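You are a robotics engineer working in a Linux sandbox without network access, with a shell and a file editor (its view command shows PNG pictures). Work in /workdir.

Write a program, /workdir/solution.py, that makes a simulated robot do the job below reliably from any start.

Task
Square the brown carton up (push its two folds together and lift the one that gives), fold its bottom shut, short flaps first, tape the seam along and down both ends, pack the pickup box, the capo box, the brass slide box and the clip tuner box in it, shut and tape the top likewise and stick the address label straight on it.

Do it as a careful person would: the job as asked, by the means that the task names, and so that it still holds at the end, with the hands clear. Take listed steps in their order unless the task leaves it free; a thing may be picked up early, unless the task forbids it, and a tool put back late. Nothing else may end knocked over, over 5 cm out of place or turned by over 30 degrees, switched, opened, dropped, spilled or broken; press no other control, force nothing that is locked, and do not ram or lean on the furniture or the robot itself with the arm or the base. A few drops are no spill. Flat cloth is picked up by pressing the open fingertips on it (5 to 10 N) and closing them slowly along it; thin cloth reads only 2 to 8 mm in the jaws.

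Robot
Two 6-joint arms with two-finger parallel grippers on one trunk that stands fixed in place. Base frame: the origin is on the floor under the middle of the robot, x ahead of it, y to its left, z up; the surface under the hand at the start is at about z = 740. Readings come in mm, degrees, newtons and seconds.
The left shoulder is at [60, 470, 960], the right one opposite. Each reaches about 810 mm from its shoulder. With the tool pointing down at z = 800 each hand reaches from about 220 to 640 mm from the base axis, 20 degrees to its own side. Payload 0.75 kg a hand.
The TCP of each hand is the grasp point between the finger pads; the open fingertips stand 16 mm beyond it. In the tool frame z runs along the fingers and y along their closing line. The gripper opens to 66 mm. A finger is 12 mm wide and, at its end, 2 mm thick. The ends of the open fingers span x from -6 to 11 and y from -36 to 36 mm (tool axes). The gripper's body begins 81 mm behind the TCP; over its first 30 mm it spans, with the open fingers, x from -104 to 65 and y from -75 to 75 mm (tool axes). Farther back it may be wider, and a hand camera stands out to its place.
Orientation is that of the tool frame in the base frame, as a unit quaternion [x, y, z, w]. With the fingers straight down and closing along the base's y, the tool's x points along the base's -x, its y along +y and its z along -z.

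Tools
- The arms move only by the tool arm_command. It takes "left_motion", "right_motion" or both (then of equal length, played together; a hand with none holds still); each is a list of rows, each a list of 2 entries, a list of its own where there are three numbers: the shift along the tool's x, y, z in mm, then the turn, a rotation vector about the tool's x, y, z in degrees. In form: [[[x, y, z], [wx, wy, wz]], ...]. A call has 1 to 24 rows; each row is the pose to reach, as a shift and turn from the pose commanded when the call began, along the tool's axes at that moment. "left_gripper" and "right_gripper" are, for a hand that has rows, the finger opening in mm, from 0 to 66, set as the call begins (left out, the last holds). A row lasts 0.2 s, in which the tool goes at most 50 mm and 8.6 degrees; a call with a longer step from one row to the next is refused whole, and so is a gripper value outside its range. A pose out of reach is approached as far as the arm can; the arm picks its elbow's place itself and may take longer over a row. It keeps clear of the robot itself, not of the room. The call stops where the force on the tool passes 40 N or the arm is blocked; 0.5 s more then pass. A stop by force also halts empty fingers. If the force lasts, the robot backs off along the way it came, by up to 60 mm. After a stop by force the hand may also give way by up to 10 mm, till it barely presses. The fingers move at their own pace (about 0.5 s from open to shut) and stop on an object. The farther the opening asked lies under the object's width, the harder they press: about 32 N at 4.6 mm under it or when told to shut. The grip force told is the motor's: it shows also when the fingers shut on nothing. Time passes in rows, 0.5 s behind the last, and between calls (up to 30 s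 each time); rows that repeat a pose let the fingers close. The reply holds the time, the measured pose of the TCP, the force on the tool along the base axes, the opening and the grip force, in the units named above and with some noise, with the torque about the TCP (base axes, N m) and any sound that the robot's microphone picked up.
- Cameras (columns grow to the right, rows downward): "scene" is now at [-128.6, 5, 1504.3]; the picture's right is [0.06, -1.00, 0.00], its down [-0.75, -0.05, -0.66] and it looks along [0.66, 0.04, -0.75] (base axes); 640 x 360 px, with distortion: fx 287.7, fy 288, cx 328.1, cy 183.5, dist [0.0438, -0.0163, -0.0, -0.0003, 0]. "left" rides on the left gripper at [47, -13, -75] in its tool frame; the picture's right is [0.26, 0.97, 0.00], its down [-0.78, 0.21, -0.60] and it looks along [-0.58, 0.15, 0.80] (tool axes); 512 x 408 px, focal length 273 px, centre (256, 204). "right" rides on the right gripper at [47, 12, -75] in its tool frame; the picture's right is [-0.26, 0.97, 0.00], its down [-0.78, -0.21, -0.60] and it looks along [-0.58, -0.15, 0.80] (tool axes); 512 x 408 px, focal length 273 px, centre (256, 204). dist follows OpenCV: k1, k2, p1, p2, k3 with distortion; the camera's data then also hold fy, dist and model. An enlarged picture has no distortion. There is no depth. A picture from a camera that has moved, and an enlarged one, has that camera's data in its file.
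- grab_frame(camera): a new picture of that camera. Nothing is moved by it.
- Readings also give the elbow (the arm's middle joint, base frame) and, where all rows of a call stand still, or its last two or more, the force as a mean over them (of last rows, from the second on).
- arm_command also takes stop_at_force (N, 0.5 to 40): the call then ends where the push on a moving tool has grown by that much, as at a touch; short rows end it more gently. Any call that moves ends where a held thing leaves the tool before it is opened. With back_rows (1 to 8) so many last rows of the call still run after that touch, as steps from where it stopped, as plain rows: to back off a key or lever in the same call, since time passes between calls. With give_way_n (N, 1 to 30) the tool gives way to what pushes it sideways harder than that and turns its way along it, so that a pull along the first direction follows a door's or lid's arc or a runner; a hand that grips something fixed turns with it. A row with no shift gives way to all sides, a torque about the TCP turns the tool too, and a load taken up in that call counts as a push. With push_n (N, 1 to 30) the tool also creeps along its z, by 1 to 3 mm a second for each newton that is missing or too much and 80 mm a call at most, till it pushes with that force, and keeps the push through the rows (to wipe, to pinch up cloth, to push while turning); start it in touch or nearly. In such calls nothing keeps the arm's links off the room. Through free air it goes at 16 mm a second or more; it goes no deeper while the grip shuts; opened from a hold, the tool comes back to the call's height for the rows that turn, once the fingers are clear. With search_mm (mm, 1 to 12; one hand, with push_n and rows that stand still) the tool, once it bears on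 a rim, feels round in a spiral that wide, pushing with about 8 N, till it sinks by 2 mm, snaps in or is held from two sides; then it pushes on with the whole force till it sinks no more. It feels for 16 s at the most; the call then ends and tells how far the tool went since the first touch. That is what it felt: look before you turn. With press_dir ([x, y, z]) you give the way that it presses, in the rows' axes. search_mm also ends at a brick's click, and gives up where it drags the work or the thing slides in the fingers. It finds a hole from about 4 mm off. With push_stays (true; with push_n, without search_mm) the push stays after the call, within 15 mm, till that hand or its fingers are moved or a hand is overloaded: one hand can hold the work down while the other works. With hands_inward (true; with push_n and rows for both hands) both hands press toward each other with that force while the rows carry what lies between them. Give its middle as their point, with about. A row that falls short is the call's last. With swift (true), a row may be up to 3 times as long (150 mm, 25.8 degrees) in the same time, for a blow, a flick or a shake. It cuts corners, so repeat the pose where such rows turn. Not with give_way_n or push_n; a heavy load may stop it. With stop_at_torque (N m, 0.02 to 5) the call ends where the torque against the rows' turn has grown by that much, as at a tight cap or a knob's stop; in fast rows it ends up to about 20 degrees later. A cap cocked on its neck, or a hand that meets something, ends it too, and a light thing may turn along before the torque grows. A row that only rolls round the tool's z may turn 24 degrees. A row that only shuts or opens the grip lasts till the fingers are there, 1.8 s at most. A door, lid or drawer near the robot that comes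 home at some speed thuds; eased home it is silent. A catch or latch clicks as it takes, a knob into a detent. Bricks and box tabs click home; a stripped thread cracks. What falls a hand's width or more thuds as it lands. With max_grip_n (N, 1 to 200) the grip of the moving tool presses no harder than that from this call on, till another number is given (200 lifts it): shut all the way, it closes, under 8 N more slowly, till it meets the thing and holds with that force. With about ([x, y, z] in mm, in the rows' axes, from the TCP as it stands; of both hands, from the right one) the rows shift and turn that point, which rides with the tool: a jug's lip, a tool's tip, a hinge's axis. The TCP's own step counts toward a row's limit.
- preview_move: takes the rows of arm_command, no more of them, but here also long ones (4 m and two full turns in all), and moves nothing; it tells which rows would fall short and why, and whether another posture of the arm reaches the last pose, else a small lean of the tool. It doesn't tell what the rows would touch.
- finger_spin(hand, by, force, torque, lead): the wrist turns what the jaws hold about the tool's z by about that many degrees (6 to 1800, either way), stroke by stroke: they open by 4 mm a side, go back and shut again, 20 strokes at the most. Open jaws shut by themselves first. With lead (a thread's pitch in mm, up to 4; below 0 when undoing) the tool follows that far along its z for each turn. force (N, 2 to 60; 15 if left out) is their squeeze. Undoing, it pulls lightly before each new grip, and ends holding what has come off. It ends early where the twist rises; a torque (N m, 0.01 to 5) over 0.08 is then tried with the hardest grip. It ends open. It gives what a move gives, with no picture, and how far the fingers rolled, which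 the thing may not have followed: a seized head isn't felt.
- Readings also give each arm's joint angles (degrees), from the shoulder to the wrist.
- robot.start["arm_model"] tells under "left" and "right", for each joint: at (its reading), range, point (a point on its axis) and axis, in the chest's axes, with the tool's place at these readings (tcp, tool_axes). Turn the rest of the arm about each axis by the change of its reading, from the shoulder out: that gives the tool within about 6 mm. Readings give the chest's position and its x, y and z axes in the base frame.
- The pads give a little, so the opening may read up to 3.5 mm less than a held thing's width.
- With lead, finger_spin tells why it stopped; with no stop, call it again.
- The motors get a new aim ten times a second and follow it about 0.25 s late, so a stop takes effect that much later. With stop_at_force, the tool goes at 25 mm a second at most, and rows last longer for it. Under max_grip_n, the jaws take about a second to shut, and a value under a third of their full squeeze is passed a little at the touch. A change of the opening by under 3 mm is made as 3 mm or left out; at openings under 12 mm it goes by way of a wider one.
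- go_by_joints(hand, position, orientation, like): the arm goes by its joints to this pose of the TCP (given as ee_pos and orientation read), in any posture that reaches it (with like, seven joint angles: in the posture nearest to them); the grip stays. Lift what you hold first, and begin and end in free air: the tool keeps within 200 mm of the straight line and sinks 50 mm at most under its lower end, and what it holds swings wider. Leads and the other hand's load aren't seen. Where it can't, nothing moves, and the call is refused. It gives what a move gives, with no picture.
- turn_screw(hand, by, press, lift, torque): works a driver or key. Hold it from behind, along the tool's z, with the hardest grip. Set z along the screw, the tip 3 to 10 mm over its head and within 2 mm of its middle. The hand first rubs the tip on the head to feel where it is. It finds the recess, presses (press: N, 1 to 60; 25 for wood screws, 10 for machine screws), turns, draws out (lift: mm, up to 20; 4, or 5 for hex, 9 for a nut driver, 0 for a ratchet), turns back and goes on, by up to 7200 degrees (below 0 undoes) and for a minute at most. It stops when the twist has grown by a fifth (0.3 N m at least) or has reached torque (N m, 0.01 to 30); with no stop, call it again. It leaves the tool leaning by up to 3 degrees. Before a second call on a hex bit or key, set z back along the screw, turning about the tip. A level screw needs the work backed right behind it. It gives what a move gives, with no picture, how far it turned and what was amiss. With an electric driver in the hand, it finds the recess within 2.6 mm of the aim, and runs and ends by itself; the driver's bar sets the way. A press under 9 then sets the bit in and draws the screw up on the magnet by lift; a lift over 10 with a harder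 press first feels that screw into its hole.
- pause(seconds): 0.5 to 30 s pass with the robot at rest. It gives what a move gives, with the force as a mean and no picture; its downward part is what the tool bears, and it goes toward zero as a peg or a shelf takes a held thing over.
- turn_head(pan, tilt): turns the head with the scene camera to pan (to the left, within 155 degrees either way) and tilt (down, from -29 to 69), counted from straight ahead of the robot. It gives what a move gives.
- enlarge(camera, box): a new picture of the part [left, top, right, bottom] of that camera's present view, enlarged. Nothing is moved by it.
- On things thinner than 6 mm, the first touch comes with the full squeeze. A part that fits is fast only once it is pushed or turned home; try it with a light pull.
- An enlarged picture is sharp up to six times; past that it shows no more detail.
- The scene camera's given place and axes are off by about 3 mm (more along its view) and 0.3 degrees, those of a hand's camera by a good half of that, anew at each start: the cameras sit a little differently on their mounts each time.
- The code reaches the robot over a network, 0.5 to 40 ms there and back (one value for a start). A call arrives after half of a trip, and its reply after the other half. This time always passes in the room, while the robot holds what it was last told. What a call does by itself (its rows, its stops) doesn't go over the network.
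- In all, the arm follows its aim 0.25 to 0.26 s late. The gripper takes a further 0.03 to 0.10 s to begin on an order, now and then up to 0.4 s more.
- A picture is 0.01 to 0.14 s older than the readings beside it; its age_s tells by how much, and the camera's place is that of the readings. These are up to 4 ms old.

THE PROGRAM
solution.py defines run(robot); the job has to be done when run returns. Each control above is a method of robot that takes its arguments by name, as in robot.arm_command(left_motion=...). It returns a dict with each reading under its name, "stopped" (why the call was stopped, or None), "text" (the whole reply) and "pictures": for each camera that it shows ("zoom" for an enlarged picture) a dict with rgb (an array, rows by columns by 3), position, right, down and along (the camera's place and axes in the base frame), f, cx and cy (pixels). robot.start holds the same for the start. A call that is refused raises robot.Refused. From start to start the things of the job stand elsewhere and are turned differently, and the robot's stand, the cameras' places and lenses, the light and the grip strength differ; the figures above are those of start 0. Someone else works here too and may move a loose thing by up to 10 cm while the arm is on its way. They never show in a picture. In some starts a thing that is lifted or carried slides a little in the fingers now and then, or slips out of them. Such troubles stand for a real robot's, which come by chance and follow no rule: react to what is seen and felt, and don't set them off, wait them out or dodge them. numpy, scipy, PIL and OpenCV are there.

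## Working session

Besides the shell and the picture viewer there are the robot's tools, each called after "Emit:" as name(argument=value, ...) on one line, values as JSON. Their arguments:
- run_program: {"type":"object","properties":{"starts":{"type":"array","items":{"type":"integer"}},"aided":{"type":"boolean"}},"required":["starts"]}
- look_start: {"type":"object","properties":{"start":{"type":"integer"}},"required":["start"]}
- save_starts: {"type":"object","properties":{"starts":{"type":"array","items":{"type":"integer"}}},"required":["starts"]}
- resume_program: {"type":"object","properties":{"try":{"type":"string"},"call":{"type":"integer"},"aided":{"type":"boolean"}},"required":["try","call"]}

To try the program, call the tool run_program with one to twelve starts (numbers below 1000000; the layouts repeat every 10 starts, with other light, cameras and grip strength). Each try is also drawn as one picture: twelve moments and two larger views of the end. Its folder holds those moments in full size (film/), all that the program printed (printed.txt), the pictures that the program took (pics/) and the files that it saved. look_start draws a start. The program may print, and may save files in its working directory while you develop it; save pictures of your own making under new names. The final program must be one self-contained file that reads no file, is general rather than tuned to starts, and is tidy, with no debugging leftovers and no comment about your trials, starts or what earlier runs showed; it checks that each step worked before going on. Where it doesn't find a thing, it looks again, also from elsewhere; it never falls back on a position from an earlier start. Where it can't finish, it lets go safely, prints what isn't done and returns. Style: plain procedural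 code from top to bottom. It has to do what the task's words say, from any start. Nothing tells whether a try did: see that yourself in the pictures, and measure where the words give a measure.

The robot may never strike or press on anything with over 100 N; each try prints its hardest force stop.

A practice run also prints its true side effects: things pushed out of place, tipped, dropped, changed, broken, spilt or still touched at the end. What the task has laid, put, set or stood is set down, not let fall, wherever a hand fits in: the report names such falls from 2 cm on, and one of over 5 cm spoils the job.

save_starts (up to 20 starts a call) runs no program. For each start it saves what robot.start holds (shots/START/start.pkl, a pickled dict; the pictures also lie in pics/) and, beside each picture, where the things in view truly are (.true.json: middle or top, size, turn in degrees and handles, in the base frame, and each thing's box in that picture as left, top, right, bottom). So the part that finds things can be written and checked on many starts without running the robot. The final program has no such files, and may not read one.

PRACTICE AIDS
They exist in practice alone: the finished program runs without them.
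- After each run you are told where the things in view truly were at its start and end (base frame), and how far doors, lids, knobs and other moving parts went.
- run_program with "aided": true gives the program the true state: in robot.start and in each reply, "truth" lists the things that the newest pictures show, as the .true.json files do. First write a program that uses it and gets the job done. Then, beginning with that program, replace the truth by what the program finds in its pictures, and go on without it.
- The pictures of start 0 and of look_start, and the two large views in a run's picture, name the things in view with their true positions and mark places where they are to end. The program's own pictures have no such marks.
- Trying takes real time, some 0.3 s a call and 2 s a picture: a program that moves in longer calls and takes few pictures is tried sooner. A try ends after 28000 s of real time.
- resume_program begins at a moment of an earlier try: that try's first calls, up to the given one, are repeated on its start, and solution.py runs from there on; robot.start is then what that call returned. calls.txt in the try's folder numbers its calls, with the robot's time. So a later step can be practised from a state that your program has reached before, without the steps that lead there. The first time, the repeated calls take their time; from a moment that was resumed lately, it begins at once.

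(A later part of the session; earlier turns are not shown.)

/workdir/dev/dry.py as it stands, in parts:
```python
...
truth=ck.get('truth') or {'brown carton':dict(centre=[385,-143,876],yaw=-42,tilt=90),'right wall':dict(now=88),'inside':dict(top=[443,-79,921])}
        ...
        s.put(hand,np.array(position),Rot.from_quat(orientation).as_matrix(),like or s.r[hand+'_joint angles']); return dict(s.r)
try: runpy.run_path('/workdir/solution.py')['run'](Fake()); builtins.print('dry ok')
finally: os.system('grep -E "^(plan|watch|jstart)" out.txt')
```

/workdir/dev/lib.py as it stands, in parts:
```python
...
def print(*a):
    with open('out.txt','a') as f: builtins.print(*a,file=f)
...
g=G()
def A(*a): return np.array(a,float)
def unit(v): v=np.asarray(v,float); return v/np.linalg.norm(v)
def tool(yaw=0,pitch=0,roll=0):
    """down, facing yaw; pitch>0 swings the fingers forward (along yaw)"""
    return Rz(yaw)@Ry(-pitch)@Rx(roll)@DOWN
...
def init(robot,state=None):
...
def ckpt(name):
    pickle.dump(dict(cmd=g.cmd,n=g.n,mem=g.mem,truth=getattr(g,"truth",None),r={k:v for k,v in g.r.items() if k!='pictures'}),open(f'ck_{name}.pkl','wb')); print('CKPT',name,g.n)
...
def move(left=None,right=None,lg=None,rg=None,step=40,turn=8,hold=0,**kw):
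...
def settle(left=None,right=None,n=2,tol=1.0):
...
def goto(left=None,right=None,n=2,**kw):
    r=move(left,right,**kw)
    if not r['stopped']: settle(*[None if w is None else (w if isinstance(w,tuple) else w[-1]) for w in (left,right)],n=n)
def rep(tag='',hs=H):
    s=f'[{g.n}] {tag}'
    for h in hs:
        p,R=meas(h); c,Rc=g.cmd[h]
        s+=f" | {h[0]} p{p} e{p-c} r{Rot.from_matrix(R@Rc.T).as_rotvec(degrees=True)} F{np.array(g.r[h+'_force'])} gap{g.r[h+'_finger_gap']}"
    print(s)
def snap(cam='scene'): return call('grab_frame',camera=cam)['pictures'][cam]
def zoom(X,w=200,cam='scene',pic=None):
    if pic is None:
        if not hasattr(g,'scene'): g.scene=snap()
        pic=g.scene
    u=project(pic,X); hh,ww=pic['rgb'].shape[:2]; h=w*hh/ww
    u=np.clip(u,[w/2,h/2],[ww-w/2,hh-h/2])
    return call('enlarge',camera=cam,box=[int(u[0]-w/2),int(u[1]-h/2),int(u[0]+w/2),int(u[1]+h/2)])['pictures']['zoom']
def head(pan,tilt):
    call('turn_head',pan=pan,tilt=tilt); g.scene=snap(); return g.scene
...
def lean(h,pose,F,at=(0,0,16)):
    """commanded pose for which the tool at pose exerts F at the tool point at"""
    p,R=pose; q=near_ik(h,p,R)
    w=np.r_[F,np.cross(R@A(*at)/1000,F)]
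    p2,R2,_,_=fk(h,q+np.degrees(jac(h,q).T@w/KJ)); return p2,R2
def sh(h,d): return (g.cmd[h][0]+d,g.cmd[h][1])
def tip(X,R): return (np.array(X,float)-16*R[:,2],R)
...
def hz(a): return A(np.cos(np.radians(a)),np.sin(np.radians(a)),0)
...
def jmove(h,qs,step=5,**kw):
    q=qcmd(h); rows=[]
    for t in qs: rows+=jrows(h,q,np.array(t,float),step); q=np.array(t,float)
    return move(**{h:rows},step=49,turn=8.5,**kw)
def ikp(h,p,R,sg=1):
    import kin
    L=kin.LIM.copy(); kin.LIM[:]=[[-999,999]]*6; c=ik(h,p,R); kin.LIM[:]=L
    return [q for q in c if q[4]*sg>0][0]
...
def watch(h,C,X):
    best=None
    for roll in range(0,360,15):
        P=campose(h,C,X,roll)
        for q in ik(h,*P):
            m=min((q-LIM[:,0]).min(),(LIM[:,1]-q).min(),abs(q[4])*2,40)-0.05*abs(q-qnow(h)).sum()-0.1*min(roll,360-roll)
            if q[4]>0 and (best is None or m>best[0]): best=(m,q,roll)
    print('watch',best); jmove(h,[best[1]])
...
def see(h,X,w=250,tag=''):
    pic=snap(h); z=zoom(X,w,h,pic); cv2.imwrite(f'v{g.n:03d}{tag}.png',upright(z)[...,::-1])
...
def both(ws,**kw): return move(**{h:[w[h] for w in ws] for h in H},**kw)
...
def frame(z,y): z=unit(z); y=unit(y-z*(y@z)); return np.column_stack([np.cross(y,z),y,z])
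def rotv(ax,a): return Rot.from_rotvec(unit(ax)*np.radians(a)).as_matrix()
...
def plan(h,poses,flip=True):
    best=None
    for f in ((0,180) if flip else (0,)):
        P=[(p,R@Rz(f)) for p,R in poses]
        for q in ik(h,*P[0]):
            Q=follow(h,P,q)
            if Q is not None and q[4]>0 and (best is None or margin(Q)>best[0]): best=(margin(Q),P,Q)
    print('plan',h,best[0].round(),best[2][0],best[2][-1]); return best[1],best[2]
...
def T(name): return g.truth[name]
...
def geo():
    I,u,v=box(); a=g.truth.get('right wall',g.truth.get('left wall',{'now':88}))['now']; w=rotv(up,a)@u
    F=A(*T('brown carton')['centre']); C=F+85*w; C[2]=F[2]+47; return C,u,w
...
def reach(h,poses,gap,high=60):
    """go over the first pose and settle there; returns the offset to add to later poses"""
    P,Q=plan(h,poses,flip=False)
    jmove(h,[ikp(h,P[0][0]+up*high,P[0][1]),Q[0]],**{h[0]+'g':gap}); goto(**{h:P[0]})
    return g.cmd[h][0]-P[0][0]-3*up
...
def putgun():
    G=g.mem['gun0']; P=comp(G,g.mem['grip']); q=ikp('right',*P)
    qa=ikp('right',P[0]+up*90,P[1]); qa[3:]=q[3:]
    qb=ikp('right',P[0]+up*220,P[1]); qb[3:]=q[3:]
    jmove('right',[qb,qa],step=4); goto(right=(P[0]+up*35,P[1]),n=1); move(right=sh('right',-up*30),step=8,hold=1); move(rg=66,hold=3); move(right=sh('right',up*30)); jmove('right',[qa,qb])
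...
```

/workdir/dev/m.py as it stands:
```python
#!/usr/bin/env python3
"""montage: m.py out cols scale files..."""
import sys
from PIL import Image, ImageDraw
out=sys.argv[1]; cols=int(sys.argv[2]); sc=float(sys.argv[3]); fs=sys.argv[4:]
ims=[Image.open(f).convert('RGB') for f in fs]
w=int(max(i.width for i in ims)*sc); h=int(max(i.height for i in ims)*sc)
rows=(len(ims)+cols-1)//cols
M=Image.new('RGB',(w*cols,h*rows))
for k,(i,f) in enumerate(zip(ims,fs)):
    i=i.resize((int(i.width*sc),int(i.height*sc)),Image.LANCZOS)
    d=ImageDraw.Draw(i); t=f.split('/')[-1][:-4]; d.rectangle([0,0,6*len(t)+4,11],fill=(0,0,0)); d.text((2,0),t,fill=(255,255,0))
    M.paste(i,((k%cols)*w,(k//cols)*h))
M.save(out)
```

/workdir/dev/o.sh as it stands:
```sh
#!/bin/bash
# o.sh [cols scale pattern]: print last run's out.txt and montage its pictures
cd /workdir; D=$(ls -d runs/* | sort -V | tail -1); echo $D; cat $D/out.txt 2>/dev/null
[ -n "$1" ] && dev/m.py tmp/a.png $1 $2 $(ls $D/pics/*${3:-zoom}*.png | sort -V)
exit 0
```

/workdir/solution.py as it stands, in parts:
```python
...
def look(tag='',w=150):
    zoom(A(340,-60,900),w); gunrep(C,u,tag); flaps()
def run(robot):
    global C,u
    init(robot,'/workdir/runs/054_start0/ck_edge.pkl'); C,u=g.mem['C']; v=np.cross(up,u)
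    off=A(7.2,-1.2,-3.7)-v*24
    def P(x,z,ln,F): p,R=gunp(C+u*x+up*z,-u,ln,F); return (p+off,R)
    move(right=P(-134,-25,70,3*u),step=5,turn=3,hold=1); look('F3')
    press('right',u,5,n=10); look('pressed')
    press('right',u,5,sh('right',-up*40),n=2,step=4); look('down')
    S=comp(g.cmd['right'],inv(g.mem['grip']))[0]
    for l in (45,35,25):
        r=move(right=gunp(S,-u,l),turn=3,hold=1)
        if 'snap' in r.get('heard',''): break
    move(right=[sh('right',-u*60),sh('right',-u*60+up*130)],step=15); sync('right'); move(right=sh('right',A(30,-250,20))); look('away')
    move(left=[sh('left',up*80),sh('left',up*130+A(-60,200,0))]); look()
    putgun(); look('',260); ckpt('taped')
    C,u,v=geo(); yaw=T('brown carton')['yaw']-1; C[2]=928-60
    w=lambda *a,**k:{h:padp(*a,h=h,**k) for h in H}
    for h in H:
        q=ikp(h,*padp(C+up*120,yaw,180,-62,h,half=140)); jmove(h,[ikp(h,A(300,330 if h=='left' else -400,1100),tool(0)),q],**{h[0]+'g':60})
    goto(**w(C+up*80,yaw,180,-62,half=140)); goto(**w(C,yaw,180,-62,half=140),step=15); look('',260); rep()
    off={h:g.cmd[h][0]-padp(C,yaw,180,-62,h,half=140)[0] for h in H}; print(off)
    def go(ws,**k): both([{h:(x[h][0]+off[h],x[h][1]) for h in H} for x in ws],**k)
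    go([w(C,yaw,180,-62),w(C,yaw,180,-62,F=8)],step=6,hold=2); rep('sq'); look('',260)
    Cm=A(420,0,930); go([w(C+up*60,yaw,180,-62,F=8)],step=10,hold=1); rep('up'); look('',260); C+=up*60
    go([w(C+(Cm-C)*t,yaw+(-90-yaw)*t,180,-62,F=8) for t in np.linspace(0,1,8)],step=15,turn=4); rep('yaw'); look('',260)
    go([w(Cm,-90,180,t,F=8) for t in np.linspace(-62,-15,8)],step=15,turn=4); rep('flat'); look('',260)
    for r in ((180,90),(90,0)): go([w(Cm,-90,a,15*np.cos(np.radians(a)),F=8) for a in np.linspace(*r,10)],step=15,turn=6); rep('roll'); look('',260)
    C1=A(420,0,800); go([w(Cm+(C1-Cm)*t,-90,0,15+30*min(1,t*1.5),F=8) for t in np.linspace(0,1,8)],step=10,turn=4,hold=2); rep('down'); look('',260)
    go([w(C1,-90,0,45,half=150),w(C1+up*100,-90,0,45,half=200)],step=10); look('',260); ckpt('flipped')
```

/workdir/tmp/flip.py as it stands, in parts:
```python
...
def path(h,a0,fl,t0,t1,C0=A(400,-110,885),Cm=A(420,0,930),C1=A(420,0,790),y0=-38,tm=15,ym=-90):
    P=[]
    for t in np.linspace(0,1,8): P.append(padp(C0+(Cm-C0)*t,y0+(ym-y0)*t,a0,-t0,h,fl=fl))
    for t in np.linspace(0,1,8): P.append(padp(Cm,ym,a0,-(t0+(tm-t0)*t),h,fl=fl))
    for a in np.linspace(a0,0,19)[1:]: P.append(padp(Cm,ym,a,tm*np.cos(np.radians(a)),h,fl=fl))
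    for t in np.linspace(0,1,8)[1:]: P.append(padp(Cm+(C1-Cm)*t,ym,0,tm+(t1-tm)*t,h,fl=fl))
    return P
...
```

```bash
cd /workdir; cat >> dev/lib.py <<'EOF'
def padp(C,az,a,al,h,out=0,F=0):
    e=hz(az); s=1 if h=='left' else -1; d=rotv(e,a)@-up; side=rotv(e,a-180)@np.cross(up,e)
    z=s*e*np.cos(np.radians(al))+d*np.sin(np.radians(al)); x=-unit(d-z*(d@z))
    P=tip(C-s*e*(128+out)-s*8.6*side,np.column_stack([x,np.cross(z,x),z]))
    return lean(h,P,s*e*F+up*.6) if F else P
EOF
python3 - <<'EOF'
s=open('/workdir/solution.py').read()
s=s[:s.index("    C,u,v=geo(); yaw=")]+'''    C,u,v=geo(); az=T('brown carton')['yaw']-36; C[2]=928-60
    w=lambda *a,**k:{h:padp(*a,h=h,**k) for h in H}
    for h in H:
        P,Q=plan(h,[padp(C+up*100,az,180,-35,h,out=60)],flip=False); jmove(h,[ikp(h,A(300,330 if h=='left' else -400,1100),tool(0)),Q[0]],**{h[0]+'g':50})
    goto(**w(C,az,180,-35,out=45),step=15); look('',260); rep()
    off={h:g.cmd[h][0]-padp(C,az,180,-35,h,out=45)[0] for h in H}; print(off)
    def go(ws,**k): both([{h:(x[h][0]+off[h],x[h][1]) for h in H} for x in ws],**k)
    go([w(C,az,180,-35),w(C,az,180,-35,F=8)],step=6,hold=2); rep('sq'); look('',260)
    Cm=A(420,-30,950); go([w(C+up*60,az,180,-35,F=8)],step=10,hold=1); rep('up'); look('',260); C+=up*60
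    go([w(C+(Cm-C)*t,az+(-85-az)*t,180,-35+20*t,F=8) for t in np.linspace(0,1,5)],step=15,turn=4); rep('yaw'); look('',260)
    for r in ((180,90),(90,0)): go([w(Cm,-85,a,15*np.cos(np.radians(a)),F=8) for a in np.linspace(*r,10)],step=15,turn=6); rep('roll'); look('',260)
    C1=A(440,-30,800); go([w(Cm+(C1-Cm)*t,-85,0,15+30*min(1,t*1.5),F=8) for t in np.linspace(0,1,8)],step=10,turn=4,hold=2); rep('down'); look('',260)
    go([w(C1,-85,0,45,out=40),w(C1+up*100,-85,0,45,out=80)],step=10); look('',260); ckpt('flipped')
'''
open('/workdir/solution.py','w').write(s)
EOF
python3 dev/dry.py runs/054_start0/ck_edge.pkl
```

```text
plan left 20.0 [ 48.2   2.  121.5  79.2  19.7 -92.7] [ 48.2   2.  121.5  79.2  19.7 -92.7]
plan right 37.0 [   1.6   24.5   88.3   51.8   89.5 -117.8] [   1.6   24.5   88.3   51.8   89.5 -117.8]
!! jump right [  1.8 -13.5 130.1 172.7  31.8   5.4] [   0.4  -13.1  130.7   -3.3  -31.1 -174.7] call 282
!! jump right [  0.4   7.2 140.7 174.2  30.4   2.9] [   0.4    7.   140.7   -3.3  -31.1 -174.7] call 290
dry ok
```

```bash
cd /workdir; sed -i "s/G=g.mem\['gun0'\]; P=comp(G,g.mem\['grip'\]); q=ikp/G=g.mem['gun0']; P=comp(G,g.mem['grip']); P=(P[0],Rz(8)@P[1]); q=ikp/" dev/lib.py; python3 dev/dry.py runs/054_start0/ck_edge.pkl
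```

```text
plan left 20.0 [ 48.2   2.  121.5  79.2  19.7 -92.7] [ 48.2   2.  121.5  79.2  19.7 -92.7]
plan right 37.0 [   1.6   24.5   88.3   51.8   89.5 -117.8] [   1.6   24.5   88.3   51.8   89.5 -117.8]
dry ok
```

Emit:
resume_program(try="054_start0", call=263, aided=true)

```text
start 0: the program ran to its end; ended at 403 s after 48 calls; force stops 0; side effects: none; picture: runs/055_start0/film.png
truly, at the start (base frame, mm): brown carton middle [452.0, 88.0, 742.0], turned -81.0 degrees; pickup box middle [623.0, 274.0, 758.0], turned -42.0 degrees; brown carton inside top [408.0, 81.0, 828.0], turned -81.0 degrees; capo box middle [549.0, -303.0, 753.0], turned 36.0 degrees; brass slide box middle [365.0, 306.0, 757.0], turned -17.0 degrees; clip tuner box middle [388.0, -270.0, 755.0], turned 7.0 degrees; address label middle [459.0, 448.0, 815.0], turned -105.0 degrees; brown carton back bottom flap middle [385.0, -94.0, 752.0], turned to 0.0 degrees (shut 90.0, open 0.0); brown carton left bottom flap middle [358.0, 109.0, 749.0], turned to 0.0 degrees (shut 90.0, open 0.0); brown carton front bottom flap middle [359.0, 74.0, 742.0], turned to 0.0 degrees (shut 90.0, open 0.0); brown carton left wall middle [447.0, 123.0, 749.0], turned to 2.0 degrees (shut 90.0, open 0.0); brown carton back wall middle [477.0, -80.0, 752.0], turned to 178.0 degrees (shut 90.0, open 0.0); label feeder middle [484.0, 441.0, 777.0], turned -105.0 degrees; brown carton left top flap middle [536.0, 136.0, 749.0], turned to 0.0 degrees (shut 90.0, open 0.0); brown carton front top flap middle [545.0, 102.0, 742.0], turned to 0.0 degrees (shut 90.0, open 0.0); brown carton back top flap middle [570.0, -66.0, 752.0], turned to 0.0 degrees (shut 90.0, open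 0.0)
truly, at the end (base frame, mm): brown carton middle [504.0, -75.0, 792.0], turned -127.0 degrees; pickup box middle [623.0, 274.0, 758.0], turned -42.0 degrees; capo box middle [549.0, -302.0, 753.0], turned 35.0 degrees; brass slide box middle [353.0, 288.0, 757.0], turned -40.0 degrees; clip tuner box middle [382.0, -276.0, 755.0], turned 8.0 degrees; address label middle [459.0, 448.0, 815.0], turned -105.0 degrees; brown carton left top flap middle [507.0, 72.0, 882.0], turned to 0.0 degrees (shut 90.0, open 0.0); brown carton right top flap middle [359.0, -122.0, 882.0], turned to -0.0 degrees (shut 90.0, open 0.0); brown carton back top flap middle [362.0, 25.0, 886.0], turned to -0.2 degrees (shut 90.0, open 0.0); brown carton front top flap middle [504.0, -74.0, 886.0], turned to 0.9 degrees (shut 90.0, open 0.0); brown carton right wall middle [359.0, -122.0, 792.0], turned to 87.7 degrees (shut 90.0, open 0.0); brown carton left wall middle [507.0, 72.0, 792.0], turned to 87.7 degrees (shut 90.0, open 0.0); brown carton back wall middle [362.0, 25.0, 792.0], turned to 92.3 degrees (shut 90.0, open 0.0); brown carton right bottom flap middle [384.0, -86.0, 745.0], turned to 89.8 degrees (shut 90.0, open 0.0); red tape gun middle [495.0, -420.0, 769.0], turned 12.0 degrees; brown carton left bottom flap middle [482.0, 37.0, 745.0], turned to 89.8 degrees (shut 90.0, open 0.0)
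truly, parts that move: brown carton back bottom flap turns from 90 (shut) to 0 (open) degrees: 0 at the start, 0 to 90.2 on the way, 90.1 at the end; brown carton left bottom flap turns from 90 (shut) to 0 (open) degrees: 0 at the start, 0 to 90 on the way, 89.8 at the end; brown carton front bottom flap turns from 90 (shut) to 0 (open) degrees: 0 at the start, 0 to 90.3 on the way, 90.1 at the end; brown carton left wall turns from 90 (shut) to 0 (open) degrees: 2 at the start, 2 to 88 on the way, 87.7 at the end; brown carton back wall turns from 90 (shut) to 0 (open) degrees: 178 at the start, 92 to 178 on the way, 92.3 at the end; brown carton left top flap turns from 90 (shut) to 0 (open) degrees: 0 at the start, 0 to 0 on the way, 0 at the end; brown carton front top flap turns from 90 (shut) to 0 (open) degrees: 0 at the start, 0 to 1 on the way, 0.9 at the end; brown carton back top flap turns from 90 (shut) to 0 (open) degrees: 0 at the start, -0.2 to 0.5 on the way, -0.2 at the end
```

```bash
cd /workdir; dev/o.sh | cut -c1-250 | sed 's/^   T.*|/   T/' | grep -v 'no gun'| awk '/CKPT taped/{t=1} !(t&&/roller/)'; D=$(ls -d runs/* | sort -V | tail -1); dev/m.py tmp/a.png 4 0.65 $(ls $D/pics/*zoom.png | tail -12)
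```

```text
runs/055_start0
  [266] F3 roller [-136.2    2.4  -14.3] lean 71 axle -3 5 F [  3.1 -10.   -3.1]
   T [342.0, -180.0, 876.0] -36.0 90
  NOTE heard : rip
  [268] pressed roller [-136.1    4.4  -23.5] lean 70 axle -3 6 F [-5.9 14.6 -6.6]
   T [342.0, -180.0, 876.0] -36.0 90
  NOTE heard : rip
  [270] down roller [-136.8    5.6  -57.2] lean 68 axle -4 7 F [-5.9  4.4 -1. ]
   T [342.0, -181.0, 876.0] -36.0 90
  NOTE heard : snap
  [275] away roller [  -4.6 -177.8   84.6] lean 40 axle -5 3 F [-0.7  4.2 -0.8]
   T [343.0, -182.0, 876.0] -36.0 90
  [277]  roller [  -2.8 -179.    85. ] lean 40 axle -5 2 F [ 0.8  5.5 -0.9]
   T [343.0, -181.0, 876.0] -36.0 90
  [287]  roller [ 393.6 -117.1 -159. ] lean 90 axle 90 0 F [-0.4  1.6 -4.4]
   T [343.0, -181.0, 876.0] -36.0 90
CKPT taped 287
plan left 20.0 [ 48.2   2.2 121.3  79.   19.7 -92.5] [ 48.2   2.2 121.3  79.   19.7 -92.5]
plan right 36.0 [   1.5   24.7   88.1   51.8   89.6 -117.8] [   1.5   24.7   88.1   51.8   89.6 -117.8]
   T [343.0, -181.0, 876.0] -36.0 90
[296]  | l p[328.4  60.5 873.1] e[ 5.8 -0.1 -5.9] r[0.4 0.1 0.4] F[ 4.3 -3.4 -2.4] gap49.9 | r p[ 460.3 -288.4  874.1] e[ -1.6  -3.9 -10.1] r[-0.6  1.4 -0.2] F[ 1.2 -0.4 -0.3] gap49.9
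{'left': array([-7. ,  0.2,  1.9]), 'right': array([0.8, 3.9, 7.1])}
[297] sq | l p[338.   18.6 875.7] e[  5.5   8.7 -10.6] r[1.7 0.1 0.6] F[-5.1 12.2  4.3] gap50.5 | r p[ 447.6 -246.5  872. ] e[ 10.1 -23.3 -14.7] r[-1.3  1.1 -2.8] F[ 2.2 -7.6 -3. ] gap50.5
   T [335.0, -177.0, 877.0] -39.0 90
[299] up | l p[336.9  19.1 921.4] e[  4.8   7.7 -23.2] r[2.4 1.2 0.7] F[-2.2  9.1 -4.2] gap50.5 | r p[ 446.  -246.5  926.8] e[  8.5 -23.4 -20.2] r[-1.6  1.9 -2.6] F[ 2.7 -9.1 -5.4] gap50.5
   T [335.0, -176.0, 930.0] -39.0 92
[301] yaw | l p[388.6 106.8 955.5] e[ 6.4  5.6 -4. ] r[0.6 0.2 1.1] F[-4.1  7.6  4.4] gap50.8 | r p[ 445.7 -176.1  948.5] e[ 15.5 -23.6 -15.2] r[-1.6  1.4 -2.7] F[ 8.2 -7.7 -1.9] gap50.8
   T [347.0, -82.0, 958.0] -51.0 88
[303] roll | l p[404.5 110.7 959.2] e[14.4  8.3 -3.4] r[ 0.2 -0.3  1.6] F[2.8 4.3 1.6] gap50.2 | r p[ 430.3 -167.6  931.7] e[  8.5 -12.7 -17.9] r[-1.4  1.9 -1.7] F[ 7.3 -3.7 -1.2] gap51.1
   T [432.0, -81.0, 1004.0] -87.0 134
  STOP stopped in row 8 (right hand): the held thing left the tool; the commanded pose is now the measured one
[305] roll | l p[409.9 112.7 952.4] e[0. 0. 0.] r[0. 0. 0.] F[-1.2  1.4  0.9] gap50.2 | r p[ 426.7 -169.3  937. ] e[0. 0. 0.] r[0. 0. 0.] F[-0.6 -0.9 -0.1] gap49.3
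   T [468.0, -77.0, 985.0] -113.0 126
[308] down | l p[440.9 119.4 820.3] e[21.6 25.4  1.5] r[ 0.6 -0.4  3.9] F[-7.3 17.6  7.5] gap49.6 | r p[ 439.2 -163.3  826.8] e[  6.  -15.6   4.4] r[ 0.3 -0.  -0.9] F[ -9.1 -14.   10.8] gap49.6
   T [507.0, -73.0, 792.0] -130.0 90
   T [504.0, -75.0, 792.0] -127.0 90
CKPT flipped 311
```

View /workdir/tmp/a.png

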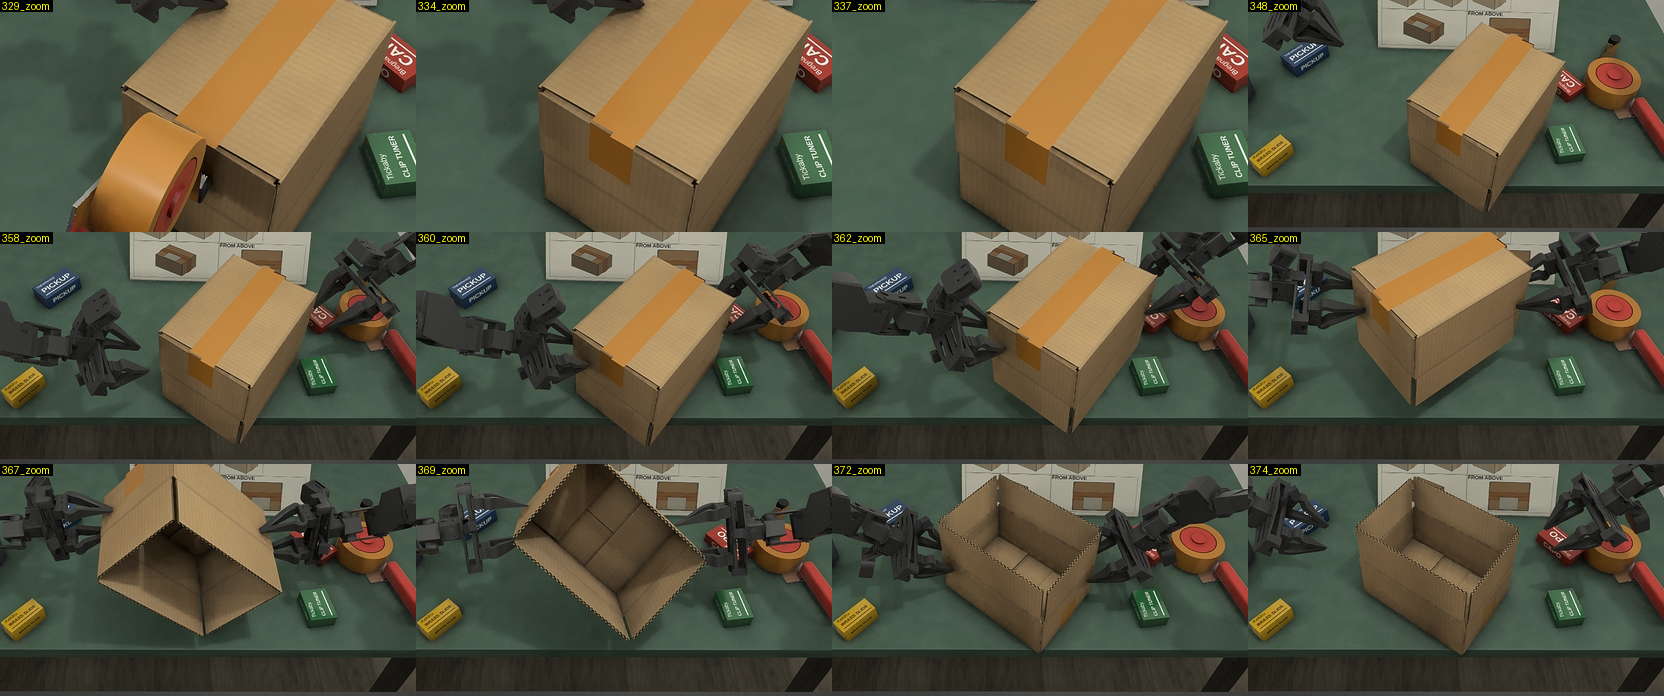

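```bash
cd /workdir; cp solution.py dev/exp_flip.py
cat > solution.py <<'EOF'
import sys; sys.path.insert(0,'/workdir/dev')
from lib import *
def run(robot):
    init(robot,'/workdir/runs/055_start0/ck_taped.pkl')
    move(left=sh('left',A(-100,-100,0)))
    X=A(459,448,815); head(30,45); zoom(X,110); snap(); print(T('address label'),T('label feeder'))
    watch('left',X+A(-150,-60,80),X); see('left',X,420)
    watch('left',X+A(-40,-170,10),X); see('left',X,420)
    watch('left',X+A(-30,0,170),X); see('left',X,420)
EOF
python3 dev/dry.py runs/055_start0/ck_taped.pkl 2>&1 | tail -3; python3 - <<'EOF'
import json,glob
for s in range(10):
    for f in glob.glob(f'/workdir/shots/{s}/pics/000_scene.true.json'):
        t=json.load(open(f)); t=t if isinstance(t,list) else t['things']
        print(s,[{k:v for k,v in x.items() if k in('centre','yaw','size','handles')} for x in t if 'label' in x['name']])
EOF
```

```text
    def T(name): return g.truth[name]
                        ~~~~~~~^^^^^^
KeyError: 'label feeder'
0 [{'centre': [459.0, 448.0, 815.0], 'size': [76.0, 114.0, 0.0], 'yaw': -105.0}, {'centre': [484.0, 441.0, 777.0], 'size': [120.0, 118.0, 75.0], 'yaw': -105.0}]
1 [{'centre': [399.0, 473.0, 815.0], 'size': [76.0, 114.0, 0.0], 'yaw': -66.0}, {'centre': [422.0, 483.0, 777.0], 'size': [120.0, 118.0, 75.0], 'yaw': -66.0}]
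2 [{'centre': [565.0, 333.0, 815.0], 'size': [76.0, 114.0, 0.0], 'yaw': -66.0}, {'centre': [589.0, 344.0, 777.0], 'size': [120.0, 118.0, 75.0], 'yaw': -66.0}]
3 [{'centre': [475.0, 440.0, 815.0], 'size': [76.0, 114.0, 0.0], 'yaw': -90.0}, {'centre': [501.0, 440.0, 777.0], 'size': [120.0, 118.0, 75.0], 'yaw': -90.0}]
4 [{'centre': [558.0, 421.0, 815.0], 'size': [76.0, 114.0, 0.0], 'yaw': -121.0}, {'centre': [581.0, 408.0, 777.0], 'size': [120.0, 118.0, 75.0], 'yaw': -121.0}]
5 [{'centre': [525.0, 440.0, 815.0], 'size': [76.0, 114.0, 0.0], 'yaw': -90.0}, {'centre': [551.0, 440.0, 777.0], 'size': [120.0, 118.0, 75.0], 'yaw': -90.0}]
6 [{'centre': [440.0, 471.0, 815.0], 'size': [76.0, 114.0, 0.0], 'yaw': -74.0}, {'centre': [465.0, 478.0, 777.0], 'size': [120.0, 118.0, 75.0], 'yaw': -74.0}]
7 [{'centre': [425.0, 440.0, 815.0], 'size': [76.0, 114.0, 0.0], 'yaw': -90.0}, {'centre': [451.0, 440.0, 777.0], 'size': [120.0, 118.0, 75.0], 'yaw': -90.0}]
8 [{'centre': [375.0, 440.0, 815.0], 'size': [76.0, 114.0, 0.0], 'yaw': -90.0}, {'centre': [401.0, 440.0, 777.0], 'size': [120.0, 118.0, 75.0], 'yaw': -90.0}]
9 [{'centre': [582.0, 398.0, 815.0], 'size': [76.0, 114.0, 0.0], 'yaw': -91.0}, {'centre': [608.0, 398.0, 777.0], 'size': [120.0, 118.0, 75.0], 'yaw': -91.0}]
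```

```bash
cd /workdir; sed -i "s/; print(T('address label'),T('label feeder'))//" solution.py;  python3 dev/dry.py runs/055_start0/ck_taped.pkl 2>&1 | tail -5
```

```text
watch (np.float64(16.75742551592567), array([ 42.3,  27.1, 128.5, -69. ,  76.7,  34.2]), 270)
watch (np.float64(7.513682384154606), array([ 36.5,  36.6, 101.3, -47. ,  74.2, 125.2]), 180)
watch (np.float64(19.32580245729588), array([ 21.9,  12.2, 117.3, -49.5,  58. , -64.7]), 285)
dry ok
```

Emit:
resume_program(try="055_start0", call=287, aided=true)

```text
start 0: the program ran to its end; ended at 368 s after 15 calls; force stops 0; side effects: none; picture: runs/056_start0/film.png
truly, at the start (base frame, mm): brown carton middle [452.0, 88.0, 742.0], turned -81.0 degrees; pickup box middle [623.0, 274.0, 758.0], turned -42.0 degrees; brown carton inside top [408.0, 81.0, 828.0], turned -81.0 degrees; capo box middle [549.0, -303.0, 753.0], turned 36.0 degrees; brass slide box middle [365.0, 306.0, 757.0], turned -17.0 degrees; clip tuner box middle [388.0, -270.0, 755.0], turned 7.0 degrees; address label middle [459.0, 448.0, 815.0], turned -105.0 degrees; brown carton back bottom flap middle [385.0, -94.0, 752.0], turned to 0.0 degrees (shut 90.0, open 0.0); brown carton left bottom flap middle [358.0, 109.0, 749.0], turned to 0.0 degrees (shut 90.0, open 0.0); brown carton front bottom flap middle [359.0, 74.0, 742.0], turned to 0.0 degrees (shut 90.0, open 0.0); brown carton left wall middle [447.0, 123.0, 749.0], turned to 2.0 degrees (shut 90.0, open 0.0); brown carton back wall middle [477.0, -80.0, 752.0], turned to 178.0 degrees (shut 90.0, open 0.0); label feeder middle [484.0, 441.0, 777.0], turned -105.0 degrees; brown carton left top flap middle [536.0, 136.0, 749.0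], turned to 0.0 degrees (shut 90.0, open 0.0); brown carton front top flap middle [545.0, 102.0, 742.0], turned to 0.0 degrees (shut 90.0, open 0.0); brown carton back top flap middle [570.0, -66.0, 752.0], turned to 0.0 degrees (shut 90.0, open 0.0)
truly, at the end (base frame, mm): brown carton middle [343.0, -181.0, 876.0], turned -36.0 degrees; pickup box middle [623.0, 274.0, 758.0], turned -42.0 degrees; brown carton inside top [393.0, -111.0, 921.0], turned -36.0 degrees; capo box middle [549.0, -302.0, 753.0], turned 35.0 degrees; brass slide box middle [353.0, 288.0, 757.0], turned -40.0 degrees; clip tuner box middle [382.0, -276.0, 755.0], turned 8.0 degrees; address label middle [459.0, 448.0, 815.0], turned -105.0 degrees; label feeder middle [484.0, 441.0, 777.0], turned -105.0 degrees; red tape gun middle [495.0, -420.0, 769.0], turned 12.0 degrees; brown carton right wall middle [495.0, -183.0, 876.0], turned to 88.0 degrees (shut 90.0, open 0.0); brown carton front bottom flap middle [368.0, -146.0, 927.0], turned to 90.2 degrees (shut 90.0, open 0.0); brown carton right top flap middle [495.0, -183.0, 787.0], turned to -0.0 degrees (shut 90.0, open 0.0); brown carton back bottom flap middle [423.0, -79.0, 927.0], turned to 90.2 degrees (shut 90.0, open 0.0)
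truly, parts that move: brown carton back bottom flap turns from 90 (shut) to 0 (open) degrees: 0 at the start, 0 to 90.2 on the way, 90.2 at the end; brown carton left bottom flap turns from 90 (shut) to 0 (open) degrees: 0 at the start, 0 to 90 on the way, 89.9 at the end; brown carton front bottom flap turns from 90 (shut) to 0 (open) degrees: 0 at the start, 0 to 90.3 on the way, 90.2 at the end; brown carton left wall turns from 90 (shut) to 0 (open) degrees: 2 at the start, 2 to 88 on the way, 88 at the end; brown carton back wall turns from 90 (shut) to 0 (open) degrees: 178 at the start, 92 to 178 on the way, 92 at the end; brown carton left top flap turns from 90 (shut) to 0 (open) degrees: 0 at the start, 0 to 0 on the way, 0 at the end; brown carton front top flap turns from 90 (shut) to 0 (open) degrees: 0 at the start, 0 to 1 on the way, 1 at the end; brown carton back top flap turns from 90 (shut) to 0 (open) degrees: 0 at the start, 0 to 0.5 on the way, 0.4 at the end
```

```bash
cd /workdir; dev/o.sh | cut -c1-250; D=$(ls -d runs/* | sort -V | tail -1); dev/m.py tmp/a.png 2 1 $(ls $D/pics/*zoom.png | tail -4 | head -1) $D/v*.png
```

```text
runs/056_start0
watch (np.float64(16.835749305249514), array([ 42.3,  27.1, 128.5, -69. ,  76.7,  34.2]), 270)
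watch (np.float64(7.58972974972944), array([ 36.5,  36.6, 101.3, -47. ,  74.2, 125.2]), 180)
watch (np.float64(19.283880527313748), array([ 21.9,  12.2, 117.3, -49.5,  58. , -64.7]), 285)
```

View /workdir/tmp/a.png

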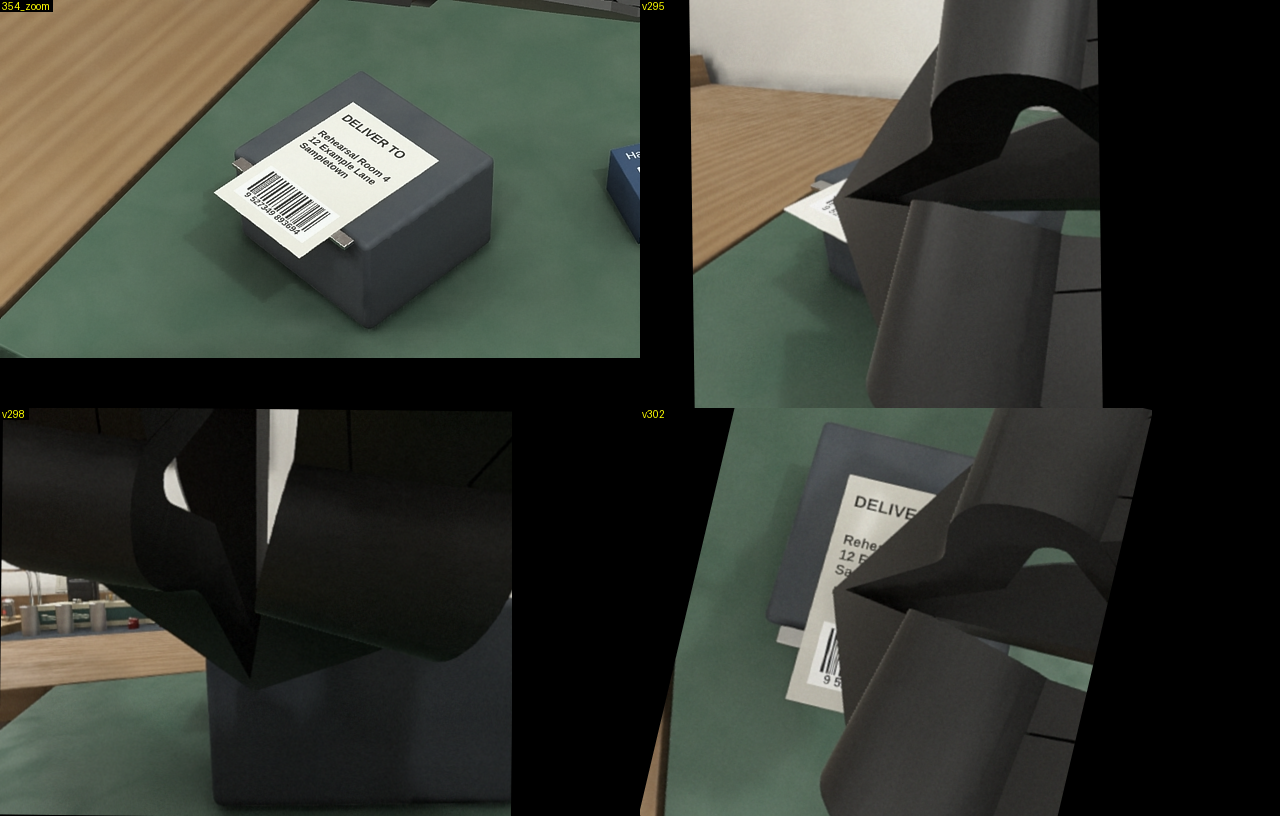

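```bash
cd /workdir; cat > solution.py <<'EOF'
import sys; sys.path.insert(0,'/workdir/dev')
from lib import *
def look(X,w=110):
    zoom(X,w); t=g.truth.get('address label'); print('  L',t and (t['centre'],t['yaw'],t['tilt'],t['size']))
def run(robot):
    init(robot,'/workdir/runs/055_start0/ck_taped.pkl')
    X=A(459,448,815); head(20,45); a=hz(-15); E=X-a*57
    R=frame(a*np.cos(np.radians(15))-up*np.sin(np.radians(15)),up)
    P,Q=plan('left',[tip(E-a*40+up*80,R),tip(E-a*25,R),tip(E+a*14,R)])
    R=P[0][1]; print(R)
    jmove('left',[Q[0]],lg=30); goto(left=P[1],step=15); look(E); snap('left'); rep('',['left'])
    move(left=sh('left',a*39),step=10); settle(left=P[2]); look(E); snap('left'); ckpt('atlabel')
    move(lg=0,hold=4); look(E); snap('left'); rep('',['left'])
    move(left=sh('left',-a*30+up*15),step=6); look(E); rep('',['left'])
    move(left=sh('left',-a*30+up*80),step=10); look(E+up*80); snap('left'); rep('',['left']); ckpt('label')
EOF
python3 dev/dry.py runs/055_start0/ck_taped.pkl 2>&1 | tail -5
```

```text
plan left 9.0 [-28.7   7.2 168.7 135.4  72.1  93. ] [-15.4  37.  155.8 150.7  86.1  83.5]
dry ok
```

```bash
cd /workdir; sed -i "s/R=frame(a\*np.cos/R=frame(hz(-45)*np.cos/" solution.py;  python3 dev/dry.py runs/055_start0/ck_taped.pkl 2>&1 | tail -5
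```

```text
plan left 29.0 [-43.6  13.7 149.1  86.8  75.3 107.9] [-33.   35.5 139.2 100.6  74.   95.4]
dry ok
```

Emit:
resume_program(try="055_start0", call=287, aided=true)

```text
start 0: the program ran to its end; ended at 369 s after 21 calls; force stops 0; side effects: parcel label is still touched; picture: runs/057_start0/film.png
truly, at the start (base frame, mm): brown carton middle [452.0, 88.0, 742.0], turned -81.0 degrees; pickup box middle [623.0, 274.0, 758.0], turned -42.0 degrees; brown carton inside top [408.0, 81.0, 828.0], turned -81.0 degrees; capo box middle [549.0, -303.0, 753.0], turned 36.0 degrees; brass slide box middle [365.0, 306.0, 757.0], turned -17.0 degrees; clip tuner box middle [388.0, -270.0, 755.0], turned 7.0 degrees; address label middle [459.0, 448.0, 815.0], turned -105.0 degrees; brown carton back bottom flap middle [385.0, -94.0, 752.0], turned to 0.0 degrees (shut 90.0, open 0.0); brown carton left bottom flap middle [358.0, 109.0, 749.0], turned to 0.0 degrees (shut 90.0, open 0.0); brown carton front bottom flap middle [359.0, 74.0, 742.0], turned to 0.0 degrees (shut 90.0, open 0.0); brown carton left wall middle [447.0, 123.0, 749.0], turned to 2.0 degrees (shut 90.0, open 0.0); brown carton back wall middle [477.0, -80.0, 752.0], turned to 178.0 degrees (shut 90.0, open 0.0); label feeder middle [484.0, 441.0, 777.0], turned -105.0 degrees; brown carton left top flap middle [536.0, 136.0, 749.0], turned to 0.0 degrees (shut 90.0, open 0.0); brown carton front top flap middle [545.0, 102.0, 742.0], turned to 0.0 degrees (shut 90.0, open 0.0); brown carton back top flap middle [570.0, -66.0, 752.0], turned to 0.0 degrees (shut 90.0, open 0.0)
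truly, at the end (base frame, mm): brown carton middle [343.0, -181.0, 876.0], turned -36.0 degrees; pickup box middle [623.0, 274.0, 758.0], turned -42.0 degrees; brown carton inside top [393.0, -111.0, 921.0], turned -36.0 degrees; capo box middle [549.0, -302.0, 753.0], turned 35.0 degrees; brass slide box middle [353.0, 288.0, 757.0], turned -40.0 degrees; clip tuner box middle [382.0, -276.0, 755.0], turned 8.0 degrees; address label middle [401.0, 467.0, 889.0], turned -108.0 degrees; label feeder middle [484.0, 441.0, 777.0], turned -105.0 degrees; red tape gun middle [495.0, -420.0, 769.0], turned 12.0 degrees; brown carton right wall middle [495.0, -183.0, 876.0], turned to 88.0 degrees (shut 90.0, open 0.0); brown carton front bottom flap middle [368.0, -146.0, 927.0], turned to 90.2 degrees (shut 90.0, open 0.0); brown carton right top flap middle [495.0, -183.0, 787.0], turned to -0.0 degrees (shut 90.0, open 0.0); brown carton back bottom flap middle [423.0, -79.0, 927.0], turned to 90.2 degrees (shut 90.0, open 0.0)
truly, parts that move: brown carton back bottom flap turns from 90 (shut) to 0 (open) degrees: 0 at the start, 0 to 90.2 on the way, 90.2 at the end; brown carton left bottom flap turns from 90 (shut) to 0 (open) degrees: 0 at the start, 0 to 89.9 on the way, 89.9 at the end; brown carton front bottom flap turns from 90 (shut) to 0 (open) degrees: 0 at the start, 0 to 90.2 on the way, 90.2 at the end; brown carton left wall turns from 90 (shut) to 0 (open) degrees: 2 at the start, 2 to 88 on the way, 88 at the end; brown carton back wall turns from 90 (shut) to 0 (open) degrees: 178 at the start, 92 to 178 on the way, 92 at the end; brown carton left top flap turns from 90 (shut) to 0 (open) degrees: 0 at the start, 0 to 0 on the way, 0 at the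 end; brown carton front top flap turns from 90 (shut) to 0 (open) degrees: 0 at the start, 0 to 0 on the way, 0 at the end; brown carton back top flap turns from 90 (shut) to 0 (open) degrees: 0 at the start, 0 to 0.4 on the way, 0.4 at the end
```

```bash
cd /workdir; dev/o.sh | cut -c1-250; D=$(ls -d runs/* | sort -V | tail -1); dev/m.py tmp/a.png 3 0.8 $(ls $D/pics/*zoom.png | tail -5) $(ls $D/pics/*left.png | tail -4)
```

```text
runs/057_start0
plan left 29.0 [-43.6  13.7 149.1  86.8  75.3 107.9] [-33.   35.5 139.2 100.6  74.   95.4]
[[ 0.7  0.2  0.7]
 [ 0.7 -0.2 -0.7]
 [ 0.   1.  -0.3]]
  L ([459.0, 448.0, 815.0], -105.0, 0, [76.0, 114.0, 0.0])
[296]  | l p[367.8 479.5 818.2] e[ 2.  -8.9 -4. ] r[-1.1  0.4 -0.2] F[ 0.  -1.1 -3.9] gap30.1
  L ([459.0, 448.0, 815.0], -105.0, 0, [76.0, 114.0, 0.0])
CKPT atlabel 300
  L ([460.0, 448.0, 821.0], -105.0, 0, [76.0, 114.0, 0.0])
[303]  | l p[407.4 470.3 824. ] e[ 0.6 -5.6  1.7] r[-0.9 -0.6  0.1] F[-7.5  0.7  5.9] gap0.0
  L ([434.0, 455.0, 825.0], -106.0, 7, [76.0, 114.0, 0.0])
[305]  | l p[382.7 477.9 831.9] e[ 4.9 -5.8 -5.4] r[-0.8  0.4 -0. ] F[ 2.3 -0.2 -7.1] gap0.0
  L ([401.0, 467.0, 889.0], -108.0, 29, [76.0, 114.0, 0.0])
[308]  | l p[353.5 486.7 912.7] e[ 4.6 -4.7 -4.6] r[-0.6 -0.2 -0.1] F[ 3.1  2.4 -5. ] gap0.0
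CKPT label 308
```

View /workdir/tmp/a.png

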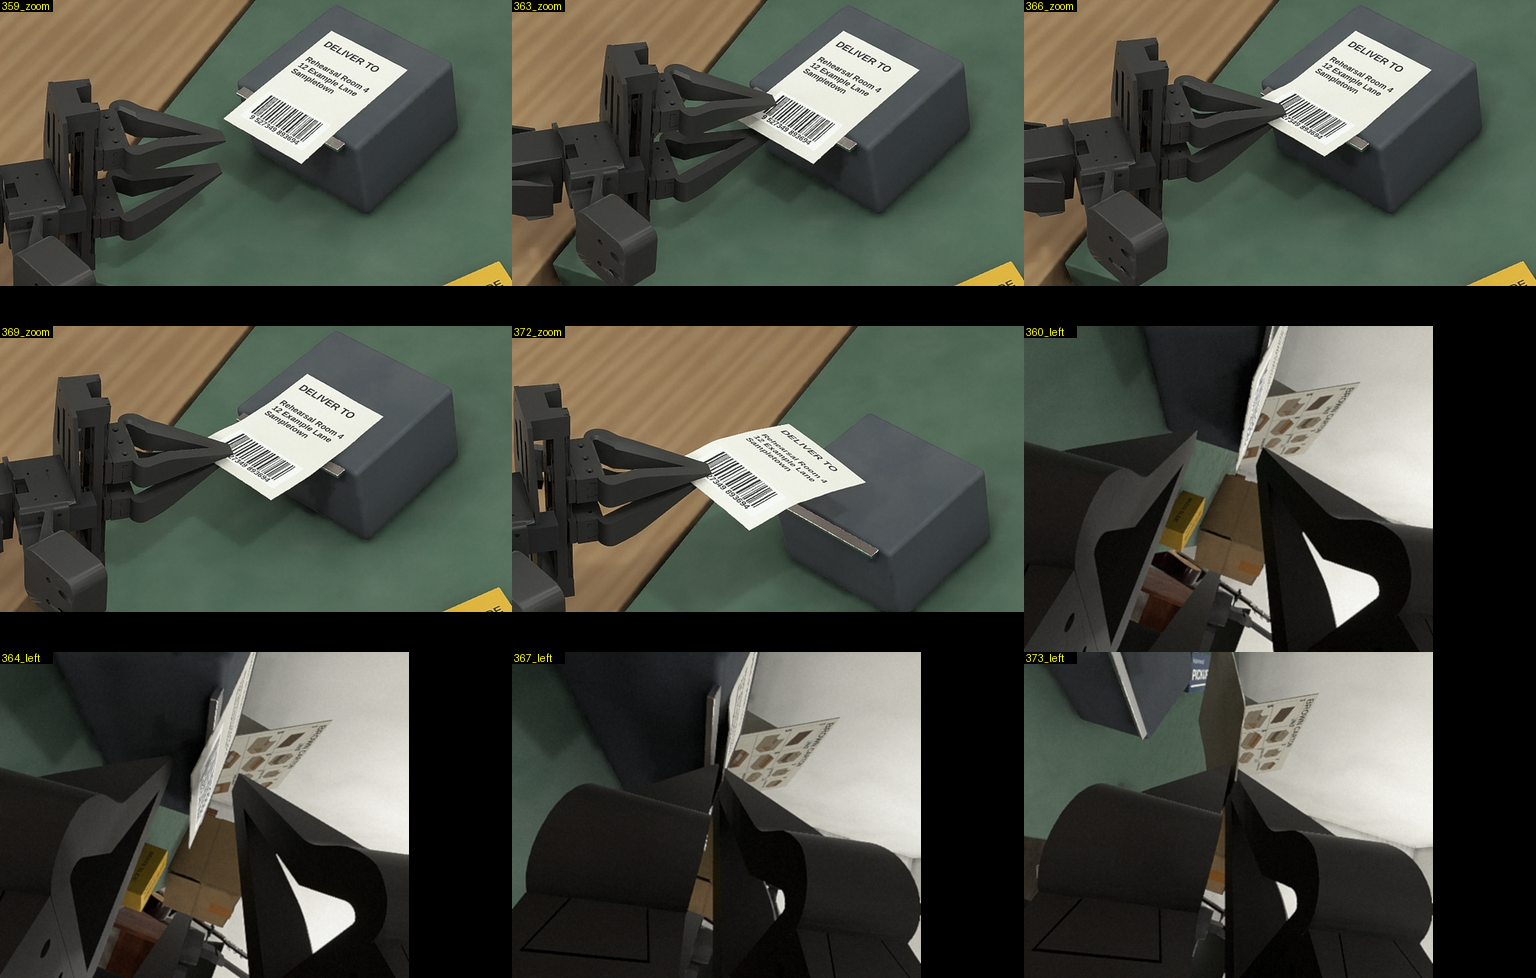

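```bash
cd /workdir; cat > solution.py <<'EOF'
import sys; sys.path.insert(0,'/workdir/dev')
from lib import *
def look(tag):
    zoom(L0,110); t=g.truth.get('address label'); d=t and A(*t['centre'])-L0; print('  L',tag,t and (A(d@u,d@v,d[2]),t['yaw'],t['tilt']),g.truth.get('brown carton',{}).get('centre'))
def run(robot):
    global L0,u,v
    init(robot,'/workdir/runs/057_start0/ck_label.pkl')
    head(0,45); u=hz(-36); v=np.cross(up,u); C=A(393,-111,928.5); L0=C+v*42
    R=frame(hz(-63)*np.cos(np.radians(23))-up*np.sin(np.radians(23)),up)
    P,Q=plan('left',[tip(L0-30*u+up*110,R),tip(L0-35*u+up*75,R)],flip=False)
    jmove('left',[Q[0]],step=3); goto(left=P[1],step=10); look('over')
    for x,z in ((-38,45),(-43,20),(-45,6)): goto(left=tip(L0+x*u+up*z,R),step=8,n=1); look(z)
    ckpt('laid')
    Rr=tool(75,20); o=reach('right',[tip(L0+38*u+up*30,Rr)],0)
    move(right=lean('right',tip(L0+38*u+o,Rr),-8*up),step=8,hold=2); look('pressed')
    move(lg=14,hold=3); look('open')
    move(left=sh('left',-hz(-63)*40),step=6,hold=1); look('out')
    move(left=sh('left',-hz(-63)*60+up*40),step=15); look('away')
    move(right=sh('right',-u*80),step=8,hold=1); look('wiped')
    move(right=[sh('right',up*50),sh('right',up*80-v*150)]); look('end')
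EOF
python3 dev/dry.py runs/057_start0/ck_label.pkl 2>&1 | tail -5
```

```text
        ~~~~^^^^^^^^^^^^^^^^^^^^^^^^^^^^^^^^^^^^^^^^^^^^^^^^^^^^^^^^^^^^^^^^
  File "/workdir/dev/lib.py", line 225, in plan
    print('plan',h,best[0].round(),best[2][0],best[2][-1]); return best[1],best[2]
                   ~~~~^^^
TypeError: 'NoneType' object is not subscriptable
```

```bash
cd /workdir; sed -i "s/head(0,45); u=hz(-36); v=np.cross(up,u); C=A(393,-111,928.5); L0=C+v\*42/head(0,45); u=hz(-61); v=np.cross(up,u); L0=A(385,-75,928.5)/; s/hz(-63)/hz(-88)/g" solution.py; python3 dev/dry.py runs/057_start0/ck_label.pkl 2>&1 | tail -5
```

```text
        ~~~~^^^^^^^^^^^^^^^^^^^^^^^^^^^^^^^^^^^^^^^^^^^^^^^^^^^^^^^^^^^^^^^^
  File "/workdir/dev/lib.py", line 225, in plan
    print('plan',h,best[0].round(),best[2][0],best[2][-1]); return best[1],best[2]
                   ~~~~^^^
TypeError: 'NoneType' object is not subscriptable
```

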